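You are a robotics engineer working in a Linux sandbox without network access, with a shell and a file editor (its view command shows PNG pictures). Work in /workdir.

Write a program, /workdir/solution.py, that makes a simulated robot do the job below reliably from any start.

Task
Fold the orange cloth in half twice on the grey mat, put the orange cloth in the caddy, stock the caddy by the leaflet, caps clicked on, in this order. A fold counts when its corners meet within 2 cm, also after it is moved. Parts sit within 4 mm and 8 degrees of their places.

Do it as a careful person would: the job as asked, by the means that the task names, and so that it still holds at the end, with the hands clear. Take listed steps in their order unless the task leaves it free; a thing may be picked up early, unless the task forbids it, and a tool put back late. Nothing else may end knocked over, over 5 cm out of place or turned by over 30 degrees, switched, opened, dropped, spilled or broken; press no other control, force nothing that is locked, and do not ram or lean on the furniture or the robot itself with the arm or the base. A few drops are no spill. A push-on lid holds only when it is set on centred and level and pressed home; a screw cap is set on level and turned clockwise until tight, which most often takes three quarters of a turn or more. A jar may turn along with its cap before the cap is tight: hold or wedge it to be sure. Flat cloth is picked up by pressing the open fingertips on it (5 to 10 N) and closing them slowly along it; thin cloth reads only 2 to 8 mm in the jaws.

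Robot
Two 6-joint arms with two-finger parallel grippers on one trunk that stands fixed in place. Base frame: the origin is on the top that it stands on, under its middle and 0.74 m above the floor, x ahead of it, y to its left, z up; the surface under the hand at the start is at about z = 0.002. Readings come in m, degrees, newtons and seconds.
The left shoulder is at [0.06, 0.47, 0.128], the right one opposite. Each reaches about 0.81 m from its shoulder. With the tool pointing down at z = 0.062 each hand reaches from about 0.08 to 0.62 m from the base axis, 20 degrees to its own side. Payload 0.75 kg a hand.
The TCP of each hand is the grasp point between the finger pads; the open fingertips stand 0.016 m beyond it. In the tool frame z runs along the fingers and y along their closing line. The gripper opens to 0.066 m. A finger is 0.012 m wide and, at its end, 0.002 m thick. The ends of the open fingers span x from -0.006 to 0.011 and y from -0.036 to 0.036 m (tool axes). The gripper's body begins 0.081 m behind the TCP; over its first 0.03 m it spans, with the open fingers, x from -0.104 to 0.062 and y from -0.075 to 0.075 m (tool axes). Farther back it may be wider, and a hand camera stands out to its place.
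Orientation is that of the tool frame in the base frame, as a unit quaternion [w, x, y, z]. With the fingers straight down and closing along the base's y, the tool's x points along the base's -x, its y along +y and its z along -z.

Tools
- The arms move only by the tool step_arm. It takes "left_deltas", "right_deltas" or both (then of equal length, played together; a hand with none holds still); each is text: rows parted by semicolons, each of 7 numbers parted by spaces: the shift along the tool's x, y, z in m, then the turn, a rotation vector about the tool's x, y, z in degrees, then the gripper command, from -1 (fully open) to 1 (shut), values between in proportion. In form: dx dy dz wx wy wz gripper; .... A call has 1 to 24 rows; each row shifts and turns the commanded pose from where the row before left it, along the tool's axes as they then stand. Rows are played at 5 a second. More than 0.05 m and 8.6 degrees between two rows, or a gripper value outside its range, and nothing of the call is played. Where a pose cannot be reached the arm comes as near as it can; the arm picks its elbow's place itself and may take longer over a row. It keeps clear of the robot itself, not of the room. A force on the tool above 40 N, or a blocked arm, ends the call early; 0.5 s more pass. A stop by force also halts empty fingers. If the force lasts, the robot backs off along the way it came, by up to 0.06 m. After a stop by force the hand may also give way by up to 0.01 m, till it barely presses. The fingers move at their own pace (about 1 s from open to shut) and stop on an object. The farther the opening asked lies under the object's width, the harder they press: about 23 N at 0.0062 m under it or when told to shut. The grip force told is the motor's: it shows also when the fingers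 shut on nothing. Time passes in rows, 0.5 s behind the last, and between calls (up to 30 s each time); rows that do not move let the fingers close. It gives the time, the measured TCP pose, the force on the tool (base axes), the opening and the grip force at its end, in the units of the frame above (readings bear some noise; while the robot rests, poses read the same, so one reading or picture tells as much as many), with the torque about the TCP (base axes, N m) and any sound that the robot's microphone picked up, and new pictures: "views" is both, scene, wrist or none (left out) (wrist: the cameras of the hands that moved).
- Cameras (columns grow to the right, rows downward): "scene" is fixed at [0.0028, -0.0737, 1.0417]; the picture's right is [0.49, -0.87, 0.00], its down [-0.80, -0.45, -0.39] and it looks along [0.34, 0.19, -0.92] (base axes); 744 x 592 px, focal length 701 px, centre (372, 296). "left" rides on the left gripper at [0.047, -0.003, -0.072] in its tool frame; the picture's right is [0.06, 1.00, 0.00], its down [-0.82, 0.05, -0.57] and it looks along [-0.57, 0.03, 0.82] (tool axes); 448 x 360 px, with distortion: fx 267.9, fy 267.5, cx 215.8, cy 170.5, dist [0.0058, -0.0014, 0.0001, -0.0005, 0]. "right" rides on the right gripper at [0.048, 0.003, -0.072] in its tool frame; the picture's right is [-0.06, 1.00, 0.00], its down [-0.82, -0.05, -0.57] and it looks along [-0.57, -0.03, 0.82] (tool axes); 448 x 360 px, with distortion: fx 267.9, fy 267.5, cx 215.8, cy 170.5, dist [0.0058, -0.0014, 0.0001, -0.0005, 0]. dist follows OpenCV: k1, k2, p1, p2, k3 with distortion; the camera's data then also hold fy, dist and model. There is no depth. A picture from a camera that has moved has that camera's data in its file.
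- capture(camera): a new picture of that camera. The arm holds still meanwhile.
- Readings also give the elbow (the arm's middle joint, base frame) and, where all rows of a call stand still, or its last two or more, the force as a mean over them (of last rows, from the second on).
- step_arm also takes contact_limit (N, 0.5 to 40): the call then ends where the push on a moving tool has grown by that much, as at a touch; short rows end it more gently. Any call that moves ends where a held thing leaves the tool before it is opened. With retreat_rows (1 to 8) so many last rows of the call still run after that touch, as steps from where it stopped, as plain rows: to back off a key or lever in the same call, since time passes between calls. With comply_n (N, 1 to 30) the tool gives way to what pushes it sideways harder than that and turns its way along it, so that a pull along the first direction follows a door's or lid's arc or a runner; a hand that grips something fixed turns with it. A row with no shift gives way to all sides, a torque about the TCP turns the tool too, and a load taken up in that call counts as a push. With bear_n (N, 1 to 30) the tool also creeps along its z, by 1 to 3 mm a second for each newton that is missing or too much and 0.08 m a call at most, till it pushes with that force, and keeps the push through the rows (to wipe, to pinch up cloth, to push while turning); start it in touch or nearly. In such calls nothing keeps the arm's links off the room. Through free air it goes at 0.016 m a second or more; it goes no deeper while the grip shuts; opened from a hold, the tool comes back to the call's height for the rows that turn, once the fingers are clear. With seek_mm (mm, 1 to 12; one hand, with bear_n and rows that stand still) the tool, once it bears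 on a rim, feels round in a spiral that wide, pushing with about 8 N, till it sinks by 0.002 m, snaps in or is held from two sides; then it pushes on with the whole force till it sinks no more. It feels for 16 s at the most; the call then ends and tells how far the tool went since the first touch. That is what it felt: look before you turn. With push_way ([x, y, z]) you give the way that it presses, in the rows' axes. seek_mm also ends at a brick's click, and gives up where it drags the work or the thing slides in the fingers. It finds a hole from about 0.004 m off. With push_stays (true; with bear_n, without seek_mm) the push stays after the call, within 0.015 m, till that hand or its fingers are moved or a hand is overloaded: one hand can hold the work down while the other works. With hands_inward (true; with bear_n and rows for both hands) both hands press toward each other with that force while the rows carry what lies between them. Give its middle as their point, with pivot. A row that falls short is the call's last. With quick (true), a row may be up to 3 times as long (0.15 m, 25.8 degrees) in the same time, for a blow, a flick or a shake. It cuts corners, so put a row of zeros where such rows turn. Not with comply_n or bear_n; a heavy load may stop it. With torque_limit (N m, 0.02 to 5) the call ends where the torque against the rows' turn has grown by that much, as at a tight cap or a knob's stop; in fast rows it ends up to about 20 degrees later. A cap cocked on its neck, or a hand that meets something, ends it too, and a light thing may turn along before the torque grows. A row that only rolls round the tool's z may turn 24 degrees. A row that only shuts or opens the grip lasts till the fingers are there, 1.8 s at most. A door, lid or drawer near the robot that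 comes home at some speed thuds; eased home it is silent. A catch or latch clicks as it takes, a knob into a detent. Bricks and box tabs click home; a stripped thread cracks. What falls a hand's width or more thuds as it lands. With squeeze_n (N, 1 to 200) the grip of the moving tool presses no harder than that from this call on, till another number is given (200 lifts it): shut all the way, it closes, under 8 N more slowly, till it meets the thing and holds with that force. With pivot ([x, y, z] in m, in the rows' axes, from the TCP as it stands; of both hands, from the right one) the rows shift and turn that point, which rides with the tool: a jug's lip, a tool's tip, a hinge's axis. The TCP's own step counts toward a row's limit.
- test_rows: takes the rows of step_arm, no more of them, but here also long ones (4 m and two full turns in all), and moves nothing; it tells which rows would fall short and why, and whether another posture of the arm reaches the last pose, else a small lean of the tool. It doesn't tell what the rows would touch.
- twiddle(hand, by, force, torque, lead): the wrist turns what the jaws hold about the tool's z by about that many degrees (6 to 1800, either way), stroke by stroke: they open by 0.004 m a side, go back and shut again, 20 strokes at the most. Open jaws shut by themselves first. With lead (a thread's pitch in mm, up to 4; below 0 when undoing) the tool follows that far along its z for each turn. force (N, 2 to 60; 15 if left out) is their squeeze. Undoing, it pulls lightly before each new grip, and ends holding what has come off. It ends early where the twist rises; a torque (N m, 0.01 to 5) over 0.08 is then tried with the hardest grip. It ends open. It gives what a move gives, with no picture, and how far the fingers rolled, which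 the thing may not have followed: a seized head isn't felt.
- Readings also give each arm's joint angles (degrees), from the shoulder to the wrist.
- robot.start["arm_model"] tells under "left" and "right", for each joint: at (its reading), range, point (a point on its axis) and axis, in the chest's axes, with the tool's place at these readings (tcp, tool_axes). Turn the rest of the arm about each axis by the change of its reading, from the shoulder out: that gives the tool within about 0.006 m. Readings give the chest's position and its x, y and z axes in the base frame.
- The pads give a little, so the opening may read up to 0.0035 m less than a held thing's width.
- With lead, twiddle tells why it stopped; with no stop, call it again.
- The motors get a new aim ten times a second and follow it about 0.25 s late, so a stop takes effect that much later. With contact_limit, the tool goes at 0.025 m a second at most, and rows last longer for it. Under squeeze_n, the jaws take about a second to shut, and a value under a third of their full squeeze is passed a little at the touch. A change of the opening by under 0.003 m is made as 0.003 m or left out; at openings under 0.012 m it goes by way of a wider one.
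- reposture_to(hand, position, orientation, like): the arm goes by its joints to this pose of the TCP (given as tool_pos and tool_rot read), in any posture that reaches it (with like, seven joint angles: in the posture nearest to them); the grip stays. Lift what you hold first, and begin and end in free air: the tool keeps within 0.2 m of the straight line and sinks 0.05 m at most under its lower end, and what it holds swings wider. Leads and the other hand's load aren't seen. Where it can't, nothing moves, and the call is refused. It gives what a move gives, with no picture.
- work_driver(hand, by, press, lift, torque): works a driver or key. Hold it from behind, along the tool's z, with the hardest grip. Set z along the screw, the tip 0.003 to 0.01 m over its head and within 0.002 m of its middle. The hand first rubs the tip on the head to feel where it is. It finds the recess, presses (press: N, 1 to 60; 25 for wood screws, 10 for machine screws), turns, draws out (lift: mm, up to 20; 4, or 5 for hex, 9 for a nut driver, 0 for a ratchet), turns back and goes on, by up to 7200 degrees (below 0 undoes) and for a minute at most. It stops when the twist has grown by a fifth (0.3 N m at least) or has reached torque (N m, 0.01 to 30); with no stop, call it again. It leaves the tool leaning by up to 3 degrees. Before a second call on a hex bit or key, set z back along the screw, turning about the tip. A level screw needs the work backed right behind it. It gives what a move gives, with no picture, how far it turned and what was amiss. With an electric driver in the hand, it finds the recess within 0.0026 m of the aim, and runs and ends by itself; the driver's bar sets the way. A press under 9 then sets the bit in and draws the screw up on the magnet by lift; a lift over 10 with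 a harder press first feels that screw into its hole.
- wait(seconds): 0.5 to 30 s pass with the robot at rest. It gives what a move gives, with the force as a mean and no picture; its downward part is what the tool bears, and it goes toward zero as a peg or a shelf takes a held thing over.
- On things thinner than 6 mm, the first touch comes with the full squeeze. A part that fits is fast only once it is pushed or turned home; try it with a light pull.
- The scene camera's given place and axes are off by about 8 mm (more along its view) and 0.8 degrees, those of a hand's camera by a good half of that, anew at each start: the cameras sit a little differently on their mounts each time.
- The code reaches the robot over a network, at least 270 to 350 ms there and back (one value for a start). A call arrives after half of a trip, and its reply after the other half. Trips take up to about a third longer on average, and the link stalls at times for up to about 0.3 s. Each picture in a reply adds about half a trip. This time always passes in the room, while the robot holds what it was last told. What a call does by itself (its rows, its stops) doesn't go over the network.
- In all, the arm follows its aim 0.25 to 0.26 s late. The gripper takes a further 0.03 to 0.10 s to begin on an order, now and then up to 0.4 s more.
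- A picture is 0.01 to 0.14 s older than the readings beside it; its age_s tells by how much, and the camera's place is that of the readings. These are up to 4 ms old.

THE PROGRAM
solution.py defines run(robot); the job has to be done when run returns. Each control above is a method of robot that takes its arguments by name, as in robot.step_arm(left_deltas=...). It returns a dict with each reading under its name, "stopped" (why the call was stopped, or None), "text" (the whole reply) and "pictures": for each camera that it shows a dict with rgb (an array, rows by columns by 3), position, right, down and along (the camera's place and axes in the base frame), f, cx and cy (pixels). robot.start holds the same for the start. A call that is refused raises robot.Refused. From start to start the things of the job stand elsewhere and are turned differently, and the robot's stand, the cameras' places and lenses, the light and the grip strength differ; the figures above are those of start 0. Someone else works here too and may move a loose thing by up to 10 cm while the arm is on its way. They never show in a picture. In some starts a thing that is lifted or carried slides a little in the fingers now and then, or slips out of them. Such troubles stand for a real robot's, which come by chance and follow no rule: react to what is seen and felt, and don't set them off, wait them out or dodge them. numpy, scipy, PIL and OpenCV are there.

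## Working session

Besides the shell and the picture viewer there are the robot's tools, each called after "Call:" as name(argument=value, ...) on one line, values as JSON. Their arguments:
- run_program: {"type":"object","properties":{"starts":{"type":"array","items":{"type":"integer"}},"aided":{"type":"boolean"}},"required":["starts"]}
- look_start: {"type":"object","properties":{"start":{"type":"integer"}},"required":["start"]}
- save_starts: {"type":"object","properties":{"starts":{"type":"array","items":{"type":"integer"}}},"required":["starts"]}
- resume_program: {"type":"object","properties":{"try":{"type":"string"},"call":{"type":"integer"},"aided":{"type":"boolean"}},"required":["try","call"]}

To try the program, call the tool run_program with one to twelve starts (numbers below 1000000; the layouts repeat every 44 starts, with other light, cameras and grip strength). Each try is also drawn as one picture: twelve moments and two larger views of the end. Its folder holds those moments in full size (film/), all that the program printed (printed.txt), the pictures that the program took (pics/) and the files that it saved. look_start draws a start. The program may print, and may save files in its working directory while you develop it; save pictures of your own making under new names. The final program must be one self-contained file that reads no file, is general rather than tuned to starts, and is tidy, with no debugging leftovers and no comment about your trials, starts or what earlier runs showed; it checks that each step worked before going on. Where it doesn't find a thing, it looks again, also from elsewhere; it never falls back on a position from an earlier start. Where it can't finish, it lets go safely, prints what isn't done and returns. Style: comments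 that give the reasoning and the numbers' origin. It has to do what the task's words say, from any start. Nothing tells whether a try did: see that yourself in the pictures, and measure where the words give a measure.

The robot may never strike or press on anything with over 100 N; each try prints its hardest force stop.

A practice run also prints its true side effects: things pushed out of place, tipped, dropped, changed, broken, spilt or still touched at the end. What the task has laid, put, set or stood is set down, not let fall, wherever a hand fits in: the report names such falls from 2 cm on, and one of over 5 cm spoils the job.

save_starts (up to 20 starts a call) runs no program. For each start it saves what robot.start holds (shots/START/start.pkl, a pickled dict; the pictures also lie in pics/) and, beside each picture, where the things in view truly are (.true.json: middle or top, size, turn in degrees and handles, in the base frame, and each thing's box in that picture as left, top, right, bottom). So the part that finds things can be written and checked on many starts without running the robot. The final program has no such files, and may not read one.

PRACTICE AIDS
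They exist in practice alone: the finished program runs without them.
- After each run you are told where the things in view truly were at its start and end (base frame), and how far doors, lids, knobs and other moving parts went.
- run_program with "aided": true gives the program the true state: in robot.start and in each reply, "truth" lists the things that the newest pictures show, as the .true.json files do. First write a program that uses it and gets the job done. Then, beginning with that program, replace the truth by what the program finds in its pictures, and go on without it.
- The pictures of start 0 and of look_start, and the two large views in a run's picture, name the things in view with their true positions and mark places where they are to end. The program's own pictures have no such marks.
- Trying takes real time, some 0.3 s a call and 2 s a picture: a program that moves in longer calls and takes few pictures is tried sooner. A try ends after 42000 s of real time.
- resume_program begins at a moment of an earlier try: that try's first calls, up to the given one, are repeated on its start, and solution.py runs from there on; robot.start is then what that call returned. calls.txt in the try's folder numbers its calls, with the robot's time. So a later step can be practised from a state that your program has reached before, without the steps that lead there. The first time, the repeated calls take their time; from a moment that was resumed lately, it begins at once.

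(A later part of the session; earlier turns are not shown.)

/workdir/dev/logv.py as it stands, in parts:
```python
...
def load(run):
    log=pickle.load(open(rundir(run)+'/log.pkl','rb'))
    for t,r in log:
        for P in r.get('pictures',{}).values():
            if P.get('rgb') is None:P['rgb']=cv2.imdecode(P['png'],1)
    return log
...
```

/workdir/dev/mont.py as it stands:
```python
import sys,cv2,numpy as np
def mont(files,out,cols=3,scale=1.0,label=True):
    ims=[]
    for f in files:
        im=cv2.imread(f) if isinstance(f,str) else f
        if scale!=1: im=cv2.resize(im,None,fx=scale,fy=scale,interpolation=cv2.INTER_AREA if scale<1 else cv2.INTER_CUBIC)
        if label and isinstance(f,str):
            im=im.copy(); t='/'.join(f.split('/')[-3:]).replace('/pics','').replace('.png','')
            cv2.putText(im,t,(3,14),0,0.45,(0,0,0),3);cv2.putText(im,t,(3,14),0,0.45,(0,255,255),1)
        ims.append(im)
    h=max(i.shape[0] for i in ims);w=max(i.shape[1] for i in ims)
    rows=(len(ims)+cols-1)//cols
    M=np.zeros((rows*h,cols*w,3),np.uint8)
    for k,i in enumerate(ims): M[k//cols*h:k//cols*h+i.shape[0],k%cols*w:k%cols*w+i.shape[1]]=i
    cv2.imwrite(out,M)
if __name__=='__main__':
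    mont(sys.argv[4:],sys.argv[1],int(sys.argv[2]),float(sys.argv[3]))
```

```bash
cd /workdir; cat src/c_arm.py; cat dev/hook.py
```

```text
# ---------------------------------------------------------------------------------------------
# Moving the arms
# ---------------------------------------------------------------------------------------------

ROWS_PER_CALL = 24
ROW_TURN = 6.0      # of the 8.6 degrees that a row may turn; the rest is room for the trailing
TRAVEL = 0.03       # m a row (0.15 m/s) in free air
GIVE = 0.2          # degrees that a joint's reading lags for each N m, measured against the table
SAFE_Z = 0.19       # the fingertips then clear the tallest part, 0.118, with a cap in them


def trailing(side, joints, way):
    """How far each joint's command lies ahead of its reading; way (-1 to 1) is how it last turned.

    Measured in free air: the friction has a fixed part and one that grows with the load, and the
    shoulder also droops under the load.
    """
    load = gravity_torque(side, joints)
    friction = np.array([0.12, 0.15, 0.1, 0.12, 0.12, 0.12]) + np.array([0, 0.1, 0.07, 0, 0, 0]) * np.abs(load)
    return way * friction - np.array([0, 0.17, 0, 0, 0, 0]) * load


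class Arms:
    """Both arms, addressed in true poses.

    Rows are steps from the last command, which is never told. It is taken to lie ahead of the
    joint readings by the trailing, so each move also makes up for what the one before fell short.
    """

    def __init__(self, robot, world):
        self.robot, self.world, self.reply = robot, world, robot.start
        self.way = {side: np.zeros(6) for side in SHOULDER}
        self.snaps = 0      # heard so far
        self.lead = {}      # of a command that was left beyond something firm
        self.jaws = {side: self.opening(side) for side in SHOULDER}

    def joints(self, side):
        return inverse(side, *read_pose(self.reply, side))

    def pose(self, side):
        return self.world.tool_pose(side, self.joints(side))

    def tip(self, side):
        p, R = self.pose(side)
        return p + R @ TIP

    def opening(self, side):
        return self.reply[side + "_opening"]

    def told(self, side):
        """The joint readings that the last command would give in free air."""
        return self.joints(side) + self.lead.get(side, 0)

    def play(self, tracks, look=False, tied=False, **options):
        """Run equally long tracks of (joint readings, opening), one per hand, as rows.

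        Says whether they ran to their end. What hands fall short that are tied to something is
        not made up for: that would wind the soft arms up, and they would spring when let go.
        """
        steps = [self.steps(side, track) for side, track in tracks.items()]
        rows = []
        for together in zip(*steps):    # a step that is too long for one row is split
            parts = 1 + int(max(max(norm(shift) / 0.049, norm(turn) / 8.5) for shift, turn, _ in together))
            rows += [[" ".join(f"{v:.6f}" for v in (*shift @ rot(turn * k / parts) / parts, *turn / parts, grip))
                      for shift, turn, grip in together] for k in range(parts)]
        for first in range(0, len(rows), ROWS_PER_CALL):
            lines = zip(*rows[first:first + ROWS_PER_CALL])
            last = first + ROWS_PER_CALL >= len(rows)
            self.reply = self.robot.step_arm(**{side + "_deltas": "; ".join(own) for side, own in zip(tracks, lines)},
                                             views="wrist" if look and last else "none", **options)
            self.snaps += "snap" in self.reply["text"]
            dbg_move(self, {s: t[first:first + ROWS_PER_CALL] or t for s, t in tracks.items()}, options)  #DBG
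            if self.reply["stopped"] or "out of reach" in self.reply["text"]:
                return False
        if tied:
            self.lead.update({side: track[-1][0] - self.joints(side) for side, track in tracks.items()})
        return True

    def steps(self, side, track):
        """(shift, turn, gripper command) from each command of the track to the next."""
        before, steps = self.told(side), []
        self.lead.pop(side, None)
        p0, R0 = forward(side, before + trailing(side, before, self.way[side]))[:2]
        for joints, self.jaws[side] in track:
            # A joint that is asked for a tenth of a degree or more counts as turning that way.
            self.way[side] = np.clip(self.way[side] + 20 * (joints - before), -1, 1)
            p, R = forward(side, joints + trailing(side, joints, self.way[side]))[:2]
            steps.append((R0.T @ (p - p0), rotvec(R0.T @ R), np.clip(1 - 2 * self.jaws[side] / FULL_OPENING, -1, 1)))
            before, p0, R0 = joints, p, R
        return steps

    def track(self, routes, step):
        """Tracks along routes of poses; the hands pass their n-th poses at the same time."""
        tracks = {side: [] for side in routes}
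        here = {side: self.world.tool_pose(side, self.told(side)) for side in routes}
        *_, last = legs = list(zip(*routes.values()))
        for leg in legs:
            count = 0 if leg is not last else 1
            for side, end in zip(routes, leg):
                swing, roll = swing_and_roll(side, here[side], end)
                count = max(count, norm(end[0] - here[side][0]) / step, np.hypot(norm(swing), roll) / ROW_TURN)
            count = int(np.ceil(count - 1e-3))
            for side, end in zip(routes, leg):
                poses = between(side, here[side], end, np.linspace(0, 1, count + 1)[1:])
                tracks[side] += [(self.world.joints_for(side, pose), self.jaws[side]) for pose in poses]
                here[side] = end
        return tracks

    def move_all(self, routes, step=TRAVEL, rest=0, look=False, **options):
        tracks = self.track(routes, step)
        # A picture is up to 0.14 s older than its readings, so the hand rests a row before it.
        rest = max(rest, int(look))
        return self.play({side: t + t[-1:] * rest for side, t in tracks.items()}, look, **options)

    def move(self, side, *route, **options):
        return self.move_all({side: route}, **options)

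    def set_jaws(self, openings, rows=1, look=False, **options):
        tracks = {side: [(self.joints(side), o)
                         for o in np.linspace(self.jaws[side], opening, rows + 1)[1:]]
                  for side, opening in openings.items()}
        return self.play(tracks, look, **options)

    def settle(self, poses, within=0.001, tries=3):
        """Move again till the fingertips lie this close to where the poses put them."""
        for _ in range(tries):
            off = {side: [pose] for side, pose in poses.items()
                   if norm(self.tip(side) - pose[0] - pose[1] @ TIP) > within}
            if off:
                self.move_all(off, rest=1)

    def push(self, side, pose, force=0.0, rows=4):
        """Go to a pose that may be blocked, and press down on it with this force.

        Each joint is led by its own share of the load. A command that merely lies lower would
        tilt the soft arm and drag the work sideways.
        """
        start, end = self.told(side), self.world.joints_for(side, pose)
        end = end - GIVE * force * jacobian(side, end)[2]
        track = [(joints, self.jaws[side]) for joints in np.linspace(start, end, rows + 1)[1:]]
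        self.play({side: track + track[-1:]}, tied=True)

    def view(self, side):
        """The hand's picture at the end of the last move, or a new one."""
        if side not in self.reply.get("pictures", {}):
            self.reply = {**self.reply, "pictures": self.robot.capture(camera=side)["pictures"]}
        return View(self.reply, side, self.world)

    def look(self, poses):
        self.move_all({side: [pose] for side, pose in poses.items()}, look=True)
        return [self.view(side) for side in poses]


# ---------------------------------------------------------------------------------------------
# The first look round
# ---------------------------------------------------------------------------------------------

def survey_pose(x, y, yaw):
    return np.array([x, y, 0.27]), tool_rot(yaw, -12)


# Places over the table from which the cameras cover all that the hands can reach. The fingers hide
# the lower corners of a picture, so the views overlap and turn.
SURVEY = [{"left": survey_pose(*left), "right": survey_pose(*right)} for left, right in (
    ((0.33, 0.42, 0), (0.27, -0.16, 10)), ((0.30, 0.24, 0), (0.25, -0.30, 40)),
    ((0.33, 0.20, -50), (0.36, -0.34, 90)), ((0.27, 0.32, -110), (0.20, -0.22, -10)),
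    ((0.30, 0.42, -150), (0.40, -0.26, 130)), ((0.42, 0.36, -120), (0.30, -0.22, 60)))]
ELSEWHERE = [survey_pose(*place) for place in (
    (0.26, 0.50, 20), (0.40, 0.46, -60), (0.38, 0.24, 60), (0.28, 0.16, 40), (0.22, 0.14, -60),
    (0.26, 0.10, -140), (0.16, 0.24, -150), (0.24, 0.30, 170))]
PARKED = {"left": (np.array([0.30, 0.36, 0.27]), tool_rot(-20)),
          "right": (np.array([0.28, -0.44, 0.27]), tool_rot(20))}


def check_poses(side, target, turns, leans, height):
    """Reachable poses that look at the target from several sides."""
    outward = heading(target - SHOULDER[side])
    poses = [looking_at(target, outward + turn, lean, height) for turn, lean in zip(turns, leans)]
    return [pose for pose in poses if reachable(side, *pose) and pose[0][0] < 0.45]


def survey(arms):
    """Find the mat and the caddy, and calibrate both arms on them. Gives the views."""
    world = arms.world
    arms.set_jaws({side: FULL_OPENING for side in SHOULDER})
    views = [view for poses in SURVEY for view in arms.look(poses)]
    for side in SHOULDER:
        own = [view for view in views if view.side == side]
        world.mounts[side] = (np.mean([v.given_mount[0] for v in own], 0),
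                              Rotation.from_matrix([v.given_mount[1] for v in own]).mean().as_matrix())
        world.learn_cast(own)
    world.adjust(views, ("fingers",), WIDE)

    mat = find_rectangle(views, View.grey, MAT_HALF, MAT_TOP)
    if mat is None:
        raise Trouble("the mat was not found")
    world.put("mat", *mat)
    if not find_caddy(world, [view for view in views if view.side == "left"], ("mat",)):
        raise Trouble("the caddy was not found")
    world.adjust(views, ("mat", "caddy"), WIDE, keep=False)

    # Lower and leaning postures, like those of the work, pin the joints' zeros down.
    middle = world.pose("mat")[0]
    for offset, turns, leans in (((0.12, 0.1), (-25, 25), (25, 10)), ((-0.1, 0.1), (-70, 0, 70), (0, 20, 0)),
                                 ((0.1, -0.1), (-40, 40), (-15, 15))):
        for pose in check_poses("right", middle + [*offset, 0], turns, leans, 0.16):
            views += arms.look({"right": pose})
    arms.move("right", PARKED["right"])
    for target, turns, leans in ((world.point("caddy", SOCKETS.mean(0)), (-100, -35, 35, 100), (0, -15, 0, 0)),
                                 (middle + [-0.05, 0.13, 0], (-20, 15), (15, 30)),
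                                 (middle + [0.08, 0.08, 0], (0,), (35,))):
        for pose in check_poses("left", target, turns, leans, 0.18):
            views += arms.look({"left": pose})
    arms.move("left", PARKED["left"])
    world.adjust(views, ("mat", "caddy"), WIDE)
    return views
# ---- dev only ----
import pickle, os, sys, time, traceback
np.set_printoptions(precision=4, suppress=True, linewidth=220)
LOG = []; TAG = ['']; OFF = [0]
def dbg(*a):
    with open('dbg.txt', 'a') as f: print(*a, file=f)
def dbg_tag(t): TAG[0] = t; dbg('##', t)
def dbg_img(name, im):
    os.makedirs('dbg', exist_ok=True); cv2.imwrite('dbg/%03d_%s.jpg' % (len(LOG) - 1, name), im)
def dbg_move(arms, tracks, options):
    r = arms.reply; LOG[-1][1]['_state'] = arms.world.state.copy()
    extra = [l for l in r['text'].split('\n') if not l.startswith(('left_', 'right_', 'chest', 'left joints', 'right joints', 'time_s', 'truth', 'stops so far'))]
    g=hands_gap({s:arms.pose(s) for s in SHOULDER})
    if g<.012:dbg('## GAP %.0f'%(g*1e3))
    for s in tracks:
        dbg('%3d %4.0f' % (len(LOG) - 1, r['time_s']), s[0], 'n%d' % len(tracks[s]), np.round(arms.tip(s), 4), 'e', np.round(difference(arms.pose(s), arms.world.tool_pose(s, tracks[s][-1][0])), 1), 'F', r[s + '_contact_force'], 'op', r[s + '_opening'], r[s + '_grasp_force'], options or '', str(extra)[:300] if extra else '')
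def dbg_truth(name):
    for _, r in LOG[::-1]:
        for t in r.get('truth', []):
            if t['name'] == name: return t
class Rec:
    def __init__(s, robot):
        s.r = robot; s.start = robot.start; s.Refused = robot.Refused; LOG.append(('start', dict(robot.start)))
    def __getattr__(s, name):
        def f(**k):
            r = getattr(s.r, name)(**k); d = dict(r); d['_call'] = (name, k); LOG.append((TAG[0], d)); return r
        return f
def dbg_key(r): return tuple(np.round(np.r_[r['time_s'], r['left_tool_pos'], r['right_tool_pos']], 4).tolist())
def dbg_save(name, arms, **extra):
    """state for resuming at the present call"""
    a = {k: v for k, v in vars(arms).items() if k not in ('robot', 'world', 'reply')}
    pickle.dump((dbg_key(arms.reply), dict(vars(arms.world)), a, extra), open('state_%s_%d.pkl' % (name, OFF[0] + len(LOG) - 1), 'wb'))
    dbg('saved', name, OFF[0] + len(LOG) - 1, arms.reply['time_s'])
def dbg_resume(robot):
    """arms, extra for a resumed try, or None"""
    import glob
    if robot.start['time_s'] == 0: return None
    key = np.array(dbg_key(robot.start)); best = None
    for f in glob.glob('/workdir/runs/*/state_*.pkl'):
        try: k, w, a, extra = pickle.load(open(f, 'rb'))
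        except Exception: continue
        d = np.abs(np.array(k) - key) @ np.r_[0.001, np.ones(6)]
        if best is None or d < best[0]: best = d, f, w, a, extra
    d, f, w, a, extra = best; dbg('resumed', f, d); OFF[0] = int(f[:-4].split('_')[-1])
    world = World(); vars(world).update(w); arms = Arms(robot, world); vars(arms).update({k: v for k, v in a.items() if k not in ('told', 'lead')})
    return arms, extra
def dbg_begin(robot):
    got = dbg_resume(robot)
    if got: return got[0]
    arms = Arms(robot, World()); survey(arms); w = arms.world
    for s in SHOULDER: dbg(s, np.round(w.arm(s), 1))
    for t, n in (('mat', 'grey mat'), ('caddy', 'teal cleaning caddy')): dbg(t, w.pose(t)[0], heading(w.pose(t)[1][:, 0]), dbg_truth(n))
    dbg_save('survey', arms); return arms
def dev_run(robot, main):
    try: main(Rec(robot))
    except Exception: dbg(traceback.format_exc()); print(traceback.format_exc().split("\n")[-2][-120:])
    finally:
        for _, r in LOG:
            if 'pictures' in r: r['pictures'] = {c: {**P, 'rgb': None, 'png': cv2.imencode('.png', P['rgb'])[1]} for c, P in r['pictures'].items()}
        pickle.dump(LOG, open('log.pkl', 'wb'))
LIKE = []
def dbg_like(*a): LIKE.append(a)
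SH=dict(zip(['bottle','blower','tube','pot','blue cap','black cap','lid'],['white spray bottle','red air blower','yellow swab tube','green putty pot','blue bottle cap','black tube cap','green pot lid']))
def dbg_name(): return os.getcwd().split('/')[-1].replace('start','')
def dbg_part(v,poses,tag):
    if not LOG:return
    im=cv2.resize(np.ascontiguousarray(v.rgb[...,::-1]),None,fx=2,fy=2,interpolation=cv2.INTER_CUBIC)
    P=[PARTS[n].outline(v,p)[0] for n,p in poses]+[v.world.point('caddy',e.at) for e in(CADDY_EDGES,RIM_EDGES)];P=np.vstack(P)
    for p in v.pixels(P)[v.depth(P)>.02]:cv2.circle(im,tuple(np.clip((p+.5)*2-.5,-1e4,1e4).round().astype(int).tolist()),2,(255,0,255),-1)
    cv2.putText(im,dbg_name()+' %d '%(len(LOG)-1)+tag,(3,40),0,1.4,(0,255,255),3);dbg_img('P_'+tag.replace(' ',''),im)
def dbg_lost(arms,name,load):
    dbg('## LOST',name,'held' if load else 'pick',arms.reply['stopped'])
    if 'truth' in LOG[0][1]:arms.robot.capture(camera='scene');dbg(dbg_truth(SH[name]))
def dbg_result(arms,room,name):
    if 'truth' not in LOG[0][1]:return
    arms.robot.capture(camera='left');t=dbg_truth(SH[name]);c=dbg_truth('teal cleaning caddy');own=(np.array(t['centre'])-c['centre'])@rot_z(c['yaw'])
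    dbg('## RESULT',name,((np.r_[own[:2],t['foot_top_z'][0]]-room.stocked[name])*1e3).round(1),t['tilt'],'caddy',c['centre'][:2],c['yaw'])
def dbg_held(arms,load,own=None):
    v=arms.view('left');dbg_part(v,[(load.name,load.pose(v.tool))],'held '+load.name)
    if 'truth' not in LOG[0][1]:return
    t=dbg_truth(SH[load.name]);c=dbg_truth('teal cleaning caddy');f=load.pose(arms.pose('left'))[0]
    tp=arms.world.point('caddy',(at_height(np.array(t['centre'])-c['centre'],0))@rot_z(c['yaw']))
    d=(at_height(tp,t['foot_top_z'][0])-f)@arms.pose('left')[1]
    dbg('true',(d*1e3).round(1),t['tilt'],'' if own is None else ('off',((tp-arms.world.point('caddy',own))@arms.pose('left')[1]*1e3)[:2].round(1).tolist()))
def dbg_at(arms,load,aim,f=''):
    dbg("at",f,((load.pose(arms.pose(HAND))[0]-aim)@arms.pose(HAND)[1]*[1e3,1e3,-1e3]).round(1),arms.reply["left_contact_force"][2],(arms.reply["stopped"] or "")[:12],arms.snaps)
HEMS=[]
def dbg_hem(e,d):HEMS.append((e,d))
VIEWS=[[]];CORN=[None]
def dbg_views(v):VIEWS[0]=v
def dbg_shift(arms):
    t=dbg_truth('grey mat');p,R=arms.world.pose('mat');A=rot_z(wrap(heading(R[:,0])-90,180))
    return lambda q:at_height(p+A@(np.array(q)-t['top']),q[2])
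def dbg_corners(arms):
    t=dbg_truth('orange cloth')
    if not t:return np.zeros((0,3))
    f=dbg_shift(arms);c=CORN[0]=np.array([f(q) for q in t['own_corners']])
    dbg('cloth',(c*1e3).round().astype(int).tolist(),t['lies_open'],t['top_z'],'sides',(norm(c-np.roll(c,1,0))*1e3).round().astype(int),'diag',(norm(c[:2]-c[2:])*1e3).round().astype(int))
    return c
def dbg_pair(d,corners,way=0):
    c=CORN[0];f=lambda p:'?' if c is None else (lambda d:str(d.argmin()) if d.min()<.012 else '%d~'%d.argmin() if d.min()<.03 else 'x')(norm(c[:,:2]-p[:2]))
    dbg('## pair','%d%s'%(d,'b' if way<0 else 'f'),'-'.join(f(v[0]) for v in corners.values()))
def dbg_plan(x):dbg('plan',[{s[0]:np.round(np.r_[st[s][0][:2]*1e3,wrap(st[s][1][0]),st[s][1][1:]]).astype(int).tolist() for s in st} if st else None for st in x])
def dbg_look(arms,sh,folds,way=None):
    tag=['heap' if len([1 for t,_ in LOG if t])==0 else 'laid','strip','packet','tray'][folds];dbg_tag(tag);c=dbg_corners(arms)
    sides,gaps=sh.shape([0,FOLD_WAY,FOLD_WAY,FOLD_WAY][folds]);m=''
    if len(c) and folds:
        D=norm(c[:,None]-c);m='MIS %d'%(1e3*(np.sort(D,1)[:,1].max() if folds==1 else D.max()))
    dbg('sheet %s %.3f'%(tag,sh.area),(sides*1e3).round().astype(int).tolist(),(gaps*1e3).round().astype(int).tolist(),m,'unseen',sh.unseen)
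    dbg_sheet(sh,c,tag,.19 if folds<2 else .12);dbg_save(tag,arms)
def dbg_sheet(sh,c,tag,half=.19):
    cell=half/300;u=np.arange(half,-half,-cell)[:600];m=sh.middle;X,Y=np.meshgrid(m[0]+u,m[1]+u,indexing='ij');P=np.stack([X,Y,X*0+.004],-1)
    acc=np.zeros((600,600,3));n=np.zeros((600,600,1))
    for v in VIEWS[0]:
        px=v.pixels(P).astype(np.float32);im=cv2.remap(np.ascontiguousarray(v.rgb[...,::-1]),px[...,0],px[...,1],cv2.INTER_CUBIC);s=v.sees(P)[...,None];acc+=im*s;n+=s
    im=(acc/np.maximum(n,1)).astype(np.uint8);f=lambda p:(int((m[1]+half-p[1])/cell),int((m[0]+half-p[0])/cell))
    for k,p in enumerate(c):cv2.circle(im,f(p),4,(0,255,0),2);cv2.putText(im,str(k),f(p),0,1,(255,255,255),2)
    cv2.putText(im,dbg_name()+' '+tag,(3,40),0,1.4,(0,255,255),3);dbg_img('S_'+tag,im)

FILM=[0]
def dbg_leg(arms,k):
    if not FILM[0]:return
    r=arms.robot.capture(camera='scene');P=r['pictures']['scene'];t=dbg_truth('orange cloth');c=np.array(t['own_corners']);D=norm(c[:,None]-c)
    m=np.array(t['centre'])-P['position'];u=int(P['cx']+P['f']*(m@P['right'])/(m@P['along']));v=int(P['cy']+P['f']*(m@P['down'])/(m@P['along']))
    im=np.pad(P['rgb'][...,::-1],((200,200),(200,200),(0,0)))[v+90:v+310,u+90:u+310];im=cv2.resize(np.ascontiguousarray(im),(600,600),interpolation=cv2.INTER_CUBIC)
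    cv2.putText(im,'leg%d %d'%(k,D.max()*1e3),(3,40),0,1.4,(0,255,255),3);dbg_img('S_leg',im);dbg('leg',k,(c*1e3).round().astype(int).tolist(),[(arms.tip(s)*1e3).round().astype(int).tolist() for s in SHOULDER])
def variant(V):
    """next variant of a batch of resumes"""
    try:k=int(open('/workdir/dev/count').read())
    except Exception:k=0
    open('/workdir/dev/count','w').write(str(k+1));dbg('pinch variant',V[k%len(V)]);return V[k%len(V)]

def dbg_snap(arms,name,side='right'):
    im=cv2.resize(np.ascontiguousarray(arms.view(side).rgb[0:300,70:370,::-1]),(600,600),interpolation=cv2.INTER_CUBIC);cv2.putText(im,dbg_name()+' '+name,(3,40),0,1.4,(0,255,255),3);dbg_img('T_'+name.replace(' ',''),im)
REL={}
def dbg_rel(arms,tag,inward=None):
    """corners as upper 1, lower 1, lower 2, upper 2: outward, along, up"""
    if 'truth' not in LOG[0][1]:return
    arms.robot.capture(camera='scene');c=np.array(dbg_truth('orange cloth')['own_corners'])
    if inward is not None:REL['u']=-toward(inward)
    u=REL['u'];v=np.cross(UP,u)
    if tag=='start':
        a=[k for k in range(4) if c[k]@v>c.mean(0)@v];pairs=[(k,[j for j in((k+1)%4,(k-1)%4) if j not in a][0]) for k in a];pairs.sort(key=lambda p:-c[list(p),2].sum()-.3*(c[list(p)]@u).sum())
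        REL['k']=[pairs[0][0],pairs[1][0],pairs[1][1],pairs[0][1]]
    c=c[REL['k']]
    if inward is not None:REL['o']=c[1:3].mean(0)
    o=REL['o'];dbg('rel',tag,(np.c_[(c-o)@u,(c-o)@v,c[:,2]]*1e3).round().astype(int).tolist())
def dbg_ends(arms,points,ways,tag):
    for p,way in zip(points,ways):
        R=tool_rot(way,0);cam=at_height(p,.13)-toward(way)*.045;pose=cam-R@[.047,0,-.072],R;arms.jaws['right']=FULL_OPENING
        if reachable('right',*pose):
            travel(arms,{'right':pose},look=True);dbg_snap(arms,tag);LOG[-1][1]['_end']=(tag,p,way)
```

```bash
cd /workdir; cat dev/r.sh dev/c.sh dev/t8.py dev/fake.py dev/x38.py dev/x16.py dev/sv.py dev/build.py; bash dev/c.sh 103 | cut -c1-220 | head -120
```

```text
for r in "$@"; do for d in /workdir/runs/$r*; do echo "== ${d##*/}"; grep -h '^rel\|^hems\|^sheet\|^pinch\|^theta\|^left\|^slid\|Error\|## [A-Z]' $d/dbg.txt | grep -v "^theta\|variant {}\|pinch plan\|^rel$" | sed 's/, / /g; s/unseen.*//; s/^rel //' | awk '/^(hems|slid \[ |slid \[-|slid \[[0-9]|pinch|theta|left)/{printf "%s | ", $0; next}{print}' | sed 's/  */ /g' | cut -c1-330; done; done
# c.sh run : one line per start
for d in /workdir/runs/$1*; do echo -n "${d##*_start}: "; grep -h '^sheet\|^## \(pair\|toss\|MISS\|GONE\|STOP\|GAP\)\|Trouble:\|Error' $d/dbg.txt | sed 's/^## //; s/^sheet \(.\)[a-z]* \([0-9.]*\) .*\] \(MIS \([0-9]*\)\)\? unseen.*/\1\2(\4)/; s/()//; s/\([a-z]\)0\./\1./; s/pair /P/' | cut -c1-60 | tr '\n' ' '; echo; done
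import sys;sys.path.insert(0,'/workdir/dev')
from fake import *
import lib
lib.dbg=lambda *a:print(*[str(x)[:110].replace(', ',' ') for x in a]) if a[0] in('theta','plan') or str(a[0]).startswith('##') else None
Sheet.shift_in=lambda *a:np.zeros(3);Sheet.still_in=lambda *a:True;Arms.view=lambda *a:None;lib.dbg_snap=lib.dbg_rel=lambda *a:None
def rect(c,way,l,w):
    g=Map(c-.36,c+.36,.001);P=g.points(0)-c;m=(np.abs(P@toward(way))<l/2)&(np.abs(P@toward(way+90))<w/2);return Sheet(g,m,m*1.,m|True)
sh,w,r=sheet_at('065_start3','laid')
for my,cy,yaw in eval(sys.argv[1]):
    w.put('mat',.375,my,0);w.put('caddy',.415,cy,yaw);P=work_place(w);print('==',my,cy,yaw,P)
    for name,s,f in(('flat',rect(P,0,.279,.279),fold_first),('strip',rect(P+[*lib.CREASE,0]-toward(FOLD_WAY)*.072,FOLD_WAY,.144,.279),fold_second),('packet',rect(P+[lib.CREASE[0]-.07,lib.CREASE[1]+.005,0]-toward(FOLD_WAY)*.072,FOLD_WAY,.144,.144),stow)):
        if name in sys.argv[2]:a=Arms(Fake(r),w);f(a,Room(w),s)
"""a robot that only adds up its rows, for catching exceptions"""
import sys;sys.path.insert(0,'/workdir/dev')
from replay import *
class Fake:
    Refused=Exception
    def __init__(s,reply):
        s.start=dict(reply);s.start['pictures']={};s.r=dict(s.start);s.n=0;s.pose={k:read_pose(reply,k) for k in SHOULDER}
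    def step_arm(s,**k):
        r=dict(s.r);s.n+=1
        for side in SHOULDER:
            if side+'_deltas' not in k:continue
            p,R=s.pose[side];rows=k[side+'_deltas'].split(';');assert len(rows)<=24
            for row in rows:
                v=np.array(row.split(),float);assert norm(v[:3])<=.05 and norm(v[3:6])<=8.6,v
                p=p+R@v[:3];R=R@rot(v[3:6]);q=inverse(side,p,R)
                if not reachable(side,p,R,0):print('unreachable',side,p,q)
            s.pose[side]=p,R;r[side+'_tool_pos']=p;r[side+'_tool_rot']=np.roll(Rotation.from_matrix(R).as_quat(),1)
            r[side+'_opening']=max(.002,(1-v[6])/2*.066);r[side+'_grasp_force']=20.
        r['stopped']=None;r['text']='';r['time_s']+=len(rows)*.2+.8;s.r=r;return r
    def capture(s,**k):return {'pictures':{}}
def state(run,name):
    f=sorted(glob.glob(rundir(run)+f'/state_{name}*.pkl'),key=lambda f:int(f[:-4].split('_')[-1]))[0];k,wd,a,e=pickle.load(open(f,'rb'));w=World();vars(w).update(wd);return w,int(f[:-4].split('_')[-1])
def sheet_at(run,name,log=None,n=3):
    w,i=state(run,name);log=log or load(run);off=0
    l=([x for x in open(rundir(run)+'/dbg.txt') if x.startswith('resumed')]+['-'])[0].split()
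    if l[0]=='resumed':off=int(l[1][:-4].split('_')[-1])
    vs=[View(r,'right',w) for t,r in log[:i-off+1] if 'right' in r.get('pictures',{})][-n:]
    w.adjust(vs,('mat','caddy'),CLOSE,keep=False);return Sheet.seen_in(vs,np.array([.37,-.12,0])),w,log[i-off][1]
import glob
def main(robot):
    globals().update(variant(VARS))
    arms,e=dbg_resume(robot);room=Room(arms.world)
    sh=look_at_cloth(arms);dbg_corners(arms)
    if sh.area>.8:fold_first(arms,room,sh);sh=look_at_cloth(arms);dbg_look(arms,sh,1)
    fold_second(arms,room,sh);sh=look_at_cloth(arms);dbg_look(arms,sh,2);dbg_ends(arms,sh.frame(FOLD_WAY)[1:2],[FOLD_WAY-45],'free')
VARS=[{}]
def main(robot):
    arms=Arms(robot,World());views=survey(arms);room=Room(arms.world);dbg_save('survey',arms)
    note_parts(room,[v for v in views if v.side=='left'][:6],list(PARTS));dbg('found',len(room.feet))
    fold_and_stow(arms,room)
"""sv.py 'runglob,runglob' pattern cols scale : montage of saved debug images"""
import sys,glob;sys.path.insert(0,'/workdir/dev')
from mont import mont
fs=[f for r in sys.argv[1].split(',') for d in sorted(glob.glob('/workdir/runs/'+r)) for f in sorted(set(g for p in sys.argv[2].split(',') for g in glob.glob(d+'/dbg/*'+p+'*.jpg')))]
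mont(fs,'/workdir/dev/v/a.png',int(sys.argv[3]),float(sys.argv[4]),False);print(len(fs))
"""build.py dev [experiment.py] | final | lib"""
import sys,glob,re
parts=[open(f).read().rstrip('\n')+'\n' for f in sorted(glob.glob('/workdir/src/*.py'))]
src='\n\n'.join(parts)
if sys.argv[1]=='final':
    src='\n'.join(l for l in src.split('\n') if not l.rstrip().endswith('#DBG'))
    assert 'dbg' not in src.lower()
    open('/workdir/solution.py','w').write(src)
else:
    src=src.replace('def run(robot):','def main(robot):')+'\n\n'+open('/workdir/dev/hook.py').read()
    open('/workdir/dev/lib.py','w').write(src)
    if sys.argv[1]=='dev':
        if len(sys.argv)>2:src+='\n\n'+open(sys.argv[2]).read()
        src+='\n\ndef run(robot):\n    dev_run(robot, main)\n'
        open('/workdir/solution.py','w').write(src)
compile(src,'s','exec')
0: l.433 P147b 3-0 l.784 P186f 3-2 l.945 l1.023 s1.023(274) s1.022(274) s1.023(274) <run_path>.Trouble: the cloth is not folded and in the caddy 
14: l.404 P171f 3-2 l.960 l1.016 l.995 l1.019 s.534(13) p.534(278) p.533(278) p.534(278) <run_path>.Trouble: the cloth is not folded and in the caddy 
16: l.406 P176b 3-0 l.981 l.985 l1.007 s.552(27) <run_path>.Trouble: the cloth is not folded and in the caddy 
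2: l.292 P231b 0-2 l.472 P185f x-2~ MISS [0.0, 0.0018] l.474 P201f x-1 l.806 P144b x-2 l.838 P161f 0-1 l.940 l.996 l.975 l1.020 s.536(19) p.535(279) p.536(279) p.536(279) <run_path>.Trouble: the cloth is not folded and i
4: l.409 P141b 3-0 l.967 l.994 l1.016 s.533(5) p.269(136) <run_path>.Trouble: the cloth is not folded and in the caddy 
5: l.374 P147b 3-0 l.965 l.993 l1.011 s.545(14) p.273(15) t.243(19) 
7: l.354 P197b 3-0 l.884 l.976 l1.014 l1.001 l1.015 s.540(15) p.289(20) <run_path>.Trouble: the cloth is not folded and in the caddy 
8: l.379 P179f 3-2 l.940 l1.013 s.535(11) p.269(9) t.261(11) 
```

```bash
cd /workdir; ls shots | tr '\n' ' '; python - <<'E'
import json,glob,os
for s in sorted(map(int,os.listdir('shots'))):
    T={}
    for f in glob.glob(f'shots/{s}/**/*.true.json',recursive=True):
        d=json.load(open(f)); d=d if isinstance(d,list) else d.get('things',d)
        for t in d:T[t['name']]=t
    g=lambda n:(lambda t:'-' if not t else '%4d,%4d'%tuple(int(1e3*x) for x in (t.get('centre') or t.get('top'))[:2]))(T.get(n))
    c=T.get('teal cleaning caddy',{})
    print(s,'mat',g('grey mat'),'cad',g('teal cleaning caddy'),c.get('yaw'),'|',*[g(n)+' |' for n in ['white spray bottle','red air blower','yellow swab tube','green putty pot','blue bottle cap','black tube cap','green pot lid']])
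E
sed -n 1,200p src/a_kin.py
```

```text
0 1 10 11 12 13 14 15 16 17 18 19 2 3 4 5 6 7 8 9 0 mat  375,-195 cad  415, 150 -90.0 |  246,  84 |  496, 309 |  184,  92 |  306, 296 |  372, 416 |  277, 429 |  203, 375 |
1 mat - cad - None |  216, 284 |  239, 215 |  275, 441 |  213, 407 |  427, 448 |  360, 459 |  258, 507 |
2 mat  375,-145 cad  424, 183 -180.0 |  282, 415 |  268, 318 |  219, 145 |  115, 179 |  449, 357 |  487, 460 |  197, 280 |
3 mat  375,-145 cad  415, 200 -90.0 |  400, 433 |  142, 165 |  227, 153 |   25, 302 |  314, 337 |  206, 402 |  246, 295 |
4 mat  375,-145 cad  415, 200 -90.0 |  431, 341 |  281, 462 |  182, 332 |  230, 213 |  486, 443 |  367, 422 |  192, 132 |
5 mat  375,-195 cad  415, 150 -90.0 |  244, 242 |  126, 255 |  368, 372 |  124, -21 |  388, 309 |  239, 339 |  335, 313 |
6 mat  375,-145 cad  415, 200 -90.0 |  336, 458 |   99,   3 |  244, 170 |  260, 397 |  395, 348 |  320, 375 |  157, 254 |
7 mat  375,-195 cad  415, 150 -90.0 |  321, 346 |  127,  36 |  129, 275 |  221, 163 |  509, 346 |  422, 383 |  205, 223 |
8 mat  375, -95 cad  415, 250 -90.0 |  117, 150 |  337, 418 |  229, 344 |  199, 255 |  462, 497 |  470, 409 |   38, 280 |
9 mat  375,-145 cad  415, 200 -90.0 |  407, 355 |  173, 272 |  353, 356 |  201, 131 |  465, 422 |  233, 351 |  399, 429 |
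10 mat  375,-145 cad  415, 200 -90.0 |  247, 122 |  387, 364 |  295, 338 |  183, 157 |  509, 375 |  501, 456 |  120, 289 |
11 mat  375,-145 cad  415, 200 -90.0 |  214, 332 |  145, 156 |  223, 400 |  228, 173 |  420, 369 |  226, 266 |  218,  99 |
12 mat  375,-145 cad  415, 200 -90.0 |  340, 369 |  231, 410 |  161, 140 |  129, 253 |  439, 373 |  331, 432 |  438, 433 |
13 mat  375,-145 cad  415, 200 -90.0 |  508, 342 |   30, 262 |   96, -11 |  445, 343 |  314, 339 |  409, 420 |  191, 188 |
14 mat  375,-145 cad  394, 126 175.0 |  225, 374 |  207, 256 |  145, 233 |  122,  70 |  506, 376 |  437, 395 |  277, 302 |
15 mat  375, -95 cad - None |   94, 263 |  191, 324 |  229, 169 |  135,  -3 |  415, 391 |  197, 395 |  218, 480 |
16 mat  375,-195 cad  415, 150 -90.0 |  178, 119 |  194, 211 |  373, 363 |  124, -24 |  482, 393 |  297, 325 |  182, 293 |
17 mat - cad - None |  240, 187 |  480, 435 |  109,  22 |  255, 382 |  481, 493 |  355, 419 |  165, 356 |
18 mat - cad - None |  208, 289 |  247, 454 |  282, 337 |  119, 102 |  377, 333 |  425, 337 |  415, 394 |
19 mat  375,-145 cad  415, 200 -90.0 |  115, 132 |  319, 417 |  143, 303 |  108, -19 |  404, 346 |  237, 303 |  232, 108 |
"""Fold a cloth twice, lay it in the caddy and stock the caddy as its leaflet shows.

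Lengths are in m and angles in degrees. Poses are (position, rotation matrix) in the base frame.
"""
import itertools

import cv2
import numpy as np
from scipy import ndimage
from scipy.optimize import least_squares
from scipy.spatial.transform import Rotation


class Trouble(Exception):
    """A step that cannot be finished."""


# ---------------------------------------------------------------------------------------------
# Geometry and kinematics
# ---------------------------------------------------------------------------------------------

UP = np.array([0.0, 0.0, 1.0])
FINGERS_DOWN = np.diag([-1.0, 1.0, -1.0])

# The chain of robot.start["arm_model"] with all joints at zero: a turning base, shoulder, elbow
# and a wrist whose three axes meet in one point.
SHOULDER = {"left": np.array([0.06, 0.47, 0.128]), "right": np.array([0.06, -0.47, 0.128])}
UPPER_ARM = np.array([0.0595, 0.0, 0.3])
FOREARM = 0.3
WRIST_TO_TCP = 0.2
JOINT_RANGE = np.array([[-175, 175], [-104, 70], [2, 178], [-175, 175], [-105, 126], [-175, 175]])

# The gripper. The middle of the fingertips' end lies 0.016 beyond the TCP and, as they span x
# from -0.006 to 0.011, a little to the camera's side.
FULL_OPENING = 0.066
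TIP = np.array([0.0023, 0.0, 0.016])
CAMERA_AT = np.array([0.047, 0.0, -0.072])
CAMERA_LOOKS = np.array([-0.573, 0.0, 0.819])


def rot_y(angle):
    c, s = np.cos(np.radians(angle)), np.sin(np.radians(angle))
    return np.array([[c, 0, s], [0, 1, 0], [-s, 0, c]])


def rot_z(angle):
    c, s = np.cos(np.radians(angle)), np.sin(np.radians(angle))
    return np.array([[c, -s, 0], [s, c, 0], [0, 0, 1]])


def rot(vector):
    """The matrix of a rotation vector."""
    return cv2.Rodrigues(np.radians(np.asarray(vector, float)))[0]


def rotvec(matrix):
    return Rotation.from_matrix(matrix).as_rotvec(degrees=True)


def norm(v):
    return np.linalg.norm(v, axis=-1)


def unit(v):
    return v / (norm(v)[..., None] + 1e-12)


def heading(v):
    return np.degrees(np.arctan2(v[1], v[0]))


def toward(angle):
    """The level unit vector with this heading."""
    return rot_z(angle)[:, 0]


def wrap(angle, period=360):
    return (angle + period / 2) % period - period / 2


def at_height(p, z):
    return np.array([p[0], p[1], z])


def tool_rot(yaw, lean=0.0, bank=0.0):
    """Fingers down with the camera looking along yaw; lean swings the tips forward along yaw.

    The closing line stays level, so that both fingertips meet a flat top together, unless bank
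    swings the tips to the left.
    """
    return rot_z(yaw) @ rot([bank, 0, 0]) @ rot_y(-lean) @ FINGERS_DOWN


def forward(side, q):
    """TCP position and rotation at joint angles q, with each joint's point and axis."""
    base = rot_z(q[0])
    upper = base @ rot_y(q[1])
    fore = upper @ rot_y(q[2])
    rolled = fore @ rot_z(q[3])
    bent = rolled @ rot_y(q[4])
    tool = bent @ rot_z(q[5])
    elbow = SHOULDER[side] + upper @ UPPER_ARM
    wrist = elbow + fore[:, 2] * FOREARM
    points = np.array([SHOULDER[side], SHOULDER[side], elbow, wrist, wrist, wrist])
    axes = np.array([UP, base[:, 1], upper[:, 1], fore[:, 2], rolled[:, 1], bent[:, 2]])
    return wrist + tool[:, 2] * WRIST_TO_TCP, tool, points, axes


def inverse(side, p, R):
    """Joint angles for a TCP pose, elbow up and wrist bent down. Out of reach: arm straight."""
    wrist = p - R[:, 2] * WRIST_TO_TCP - SHOULDER[side]
    upper = norm(UPPER_ARM)
    offset = np.degrees(np.arctan2(UPPER_ARM[0], UPPER_ARM[2]))
    cos_bend = (wrist @ wrist - upper ** 2 - FOREARM ** 2) / (2 * upper * FOREARM)
    bend = np.arccos(np.clip(cos_bend, -1, 1))
    slant = np.arctan2(norm(wrist[:2]), wrist[2])
    slant -= np.arctan2(FOREARM * np.sin(bend), upper + FOREARM * np.cos(bend))
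    q = [heading(wrist), np.degrees(slant) - offset, np.degrees(bend) + offset]
    M = (rot_z(q[0]) @ rot_y(q[1] + q[2])).T @ R
    return np.array(q + [heading(M[:, 2]), np.degrees(np.arccos(np.clip(M[2, 2], -1, 1))),
                         heading([-M[2, 0], M[2, 1]])])


def reachable(side, p, R, margin=6):
    """The margin covers the joints' zero errors. A nearly straight elbow or wrist is shunned,
    since there small steps of the tool ask for large turns of the joints."""
    q = inverse(side, p, R)
    inside = np.all(q > JOINT_RANGE[:, 0] + margin) and np.all(q < JOINT_RANGE[:, 1] - margin)
    return bool(inside and q[2] > 28 + margin and q[4] > 15 and abs(q[3]) < 100)


def jacobian(side, q):
    """TCP shift (m) and turn (rad) for one radian of each joint."""
    p, _, points, axes = forward(side, q)
    return np.hstack([np.cross(axes, p - points), axes]).T


def gravity_torque(side, q):
    """The joints' load from rough link masses; only its run with the posture matters."""
    _, R, points, axes = forward(side, q)
    elbow, wrist = points[2], points[3]
    links = [(2, 0.8, (SHOULDER[side] + elbow) / 2), (3, 0.6, (elbow + wrist) / 2),
             (5, 0.5, wrist + R[:, 2] * 0.07), (6, 0.1, wrist + R @ [-0.06, 0, 0.1])]
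    torque = np.zeros(6)
    for joints, mass, centre in links:
        arm = centre - points[:joints]
        torque[:joints] += 9.81 * mass * (arm[:, 0] * axes[:joints, 1] - arm[:, 1] * axes[:joints, 0])
    return torque


def between(side, start, end, fractions):
    """Poses on the straight way. The tool rolls the way round that its last joint allows."""
    (p0, R0), (p1, R1) = start, end
    swing, roll = swing_and_roll(side, start, end)
    return [(p0 + (p1 - p0) * t, rot(swing * t) @ R0 @ rot_z(roll * t)) for t in fractions]


def swing_and_roll(side, start, end):
    R0, R1 = start[1], end[1]
    axis = np.cross(R0[:, 2], R1[:, 2])
    swing = unit(axis) * np.degrees(np.arctan2(norm(axis), R0[:, 2] @ R1[:, 2]))
    roll = heading(((rot(swing) @ R0).T @ R1)[:, 0])
    by_joint = inverse(side, *end)[5] - inverse(side, *start)[5]
    return swing, roll + 360 * np.round((by_joint - roll) / 360)


def looking_at(target, yaw, lean, height):
    """The TCP pose at this height whose camera has the target in the middle of its picture."""
    R = tool_rot(yaw, lean)
    ray, offset = R @ CAMERA_LOOKS, R @ CAMERA_AT
    return target - ray * (height + offset[2] - target[2]) / -ray[2] - offset, R
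```

```bash
cd /workdir; for s in 16 2 4 7; do echo == $s; awk '/^saved laid/{buf=""} {buf=buf"\n"$0} /^sheet strip/{print buf; exit}' runs/103_start$s/dbg.txt | grep -h '^plan\|^laid with\|^cloth\|^sheet\|^shift\|^pinch' | sed "s/, / /g; s/'//g" | cut -c1-520; done; grep -n "^BLOCK\|^TRAY\|^MAT_\|^SOCKETS" -A1 src/*.py | cut -c1-200
```

```text
== 16
plan [{l: [285 -17 -87 5 0] r: [301 -275 93 0 0]} {l: [285 -17 -87 15 0] r: [301 -275 93 0 0]} {l: [192 -190 -4 15 -45] r: [450 -208 176 0 0]} {l: [197 -116 -4 10 -30] r: [455 -134 176 0 0]} {l: [205 -14 -4 0 0] r: [463 -32 176 -5 -15]} {l: [205 -2 -4 0 0] r: [463 -20 176 -5 -15]}]
shift 0.0 50 50
shift -1.3 49 49
pinch left 0.002
pinch right 0.0023
laid with [0.0016 0.0023] [[2.0 -7.1 1.5] [-6.0 -6.8 0.6]]
cloth [[476 -144 3] [461 -139 3] [183 -119 3] [198 -142 3]] 0.53 0.018 sides [278  16 279  27] diag [294 263]
sheet strip 0.552 [143 297 146 287] [0 18 3 3] MIS 27 unseen 0
== 2
plan [{l: [375 2 86 -10 0] r: [359 -257 86 0 0]} {l: [375 2 86 -15 -15] r: [359 -257 86 0 0]} None None None None]
plan [{l: [375 2 86 -10 0] r: [359 -257 -94 0 0]} {l: [375 2 86 -15 -15] r: [359 -257 -94 0 0]} None None None None]
plan [{l: [375 2 -94 15 0] r: [359 -257 86 0 0]} {l: [375 2 -94 25 0] r: [359 -257 86 0 0]} {l: [189 -169 -4 10 -45] r: [448 -188 176 0 0]} {l: [195 -95 -4 10 -45] r: [454 -113 176 -5 0]} {l: [202 7 -4 5 -15] r: [461 -11 176 -10 -15]} {l: [203 19 -4 10 0] r: [461 1 176 -15 -15]}]
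shift -0.2 49 49
shift -1.2 50 50
pinch left 0.0022
pinch right 0.0023
laid with [0.0022 0.0023] [[-0.1 6.3 0.2] [0.5 1.3 2.9]]
cloth [[187 -101 3] [463 -118 3] [466 -122 6] [198 -101 19]] 0.51 0.019 sides [ 19 276   6 269] diag [280 266]
sheet strip 0.536 [140 285 147 285] [4 8 4 2] MIS 19 unseen 0
== 4
plan [{l: [290 7 -81 0 0] r: [330 -249 99 0 0]} {l: [290 7 -81 10 0] r: [330 -249 99 0 0]} {l: [207 -169 -4 5 -45] r: [466 -188 176 0 0]} {l: [213 -95 -4 5 -45] r: [472 -113 176 -10 0]} {l: [220 7 -4 5 -45] r: [479 -11 176 -20 -15]} {l: [221 19 -4 5 -30] r: [480 1 176 -20 -15]}]
shift -0.1 50 50
shift -1.4 50 50
pinch left 0.0024
pinch right 0.002
laid with [0.002 0.002] [[-0.7 4.2 0.9] [-5.5 -7.0 1.1]]
cloth [[486 -122 5] [485 -117 4] [207 -107 3] [207 -105 5]] 0.51 0.013 sides [280   5 278   3] diag [280 278]
sheet strip 0.533 [139 283 147 285] [0 3 2 2] MIS 5 unseen 0
== 7
plan [{l: [271 -39 91 -5 0] r: [277 -297 91 0 0]} {l: [271 -39 91 -15 0] r: [277 -297 91 0 0]} None None None None]
plan [{l: [271 -39 91 -5 0] r: [277 -297 -89 0 0]} {l: [271 -39 91 -15 0] r: [277 -297 -89 0 0]} None None None None]
plan [{l: [271 -39 -89 10 0] r: [277 -297 91 0 0]} {l: [271 -39 -89 20 0] r: [277 -297 91 0 0]} {l: [197 -195 -4 20 -45] r: [455 -213 176 0 0]} {l: [202 -120 -4 15 -30] r: [460 -138 176 0 0]} {l: [209 -18 -4 0 0] r: [467 -37 176 -5 -15]} {l: [210 -7 -4 0 0] r: [468 -25 176 -5 -15]}]
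shift -0.3 50 50
shift -2.1 49 49
pinch left 0.0022
pinch right 0.0023
laid with [0.0023 0.0022] [[3.1 -9.2 1.3] [-7.6 -6.3 2.7]]
cloth [[466 -152 16] [458 -141 9] [188 -125 3] [195 -131 7]] 0.51 0.019 sides [273  15 270  10] diag [280 263]
sheet strip 0.540 [144 286 145 285] [5 7 4 2] MIS 15 unseen 0
src/b_view.py:7:MAT_HALF = np.array([0.21, 0.19])
src/b_view.py:8:MAT_TOP = 0.002
src/b_view.py:9:BLOCK = (np.array([-0.1, -0.125, 0.0]), np.array([0.1, -0.063, 0.024]))
src/b_view.py:10:TRAY = (np.array([-0.1, -0.063, 0.0]), np.array([0.1, 0.125, 0.034]))
src/b_view.py:11:TRAY_MIDDLE = np.array([0.0, 0.031, 0.004])
src/b_view.py:12:TRAY_HALF = np.array([0.096, 0.09])
src/b_view.py:13:SOCKETS = np.array([[x, -0.094, 0.024] for x in (-0.07025, -0.01925, 0.02875, 0.07075)])
src/b_view.py-14-SOCKET_RADII = (0.0165, 0.0215, 0.013, 0.0175)
--
src/b_view.py:41:MAT_EDGES = Edges(r for r in box_edges(np.r_[-MAT_HALF, 0], np.r_[MAT_HALF, MAT_TOP])
src/b_view.py-42-                  if r[0][2] == MAT_TOP)
```

```bash
cd /workdir; python dev/sv.py '103*' S_strip,S_packet,T_free 6 .38
```

```text
30
```

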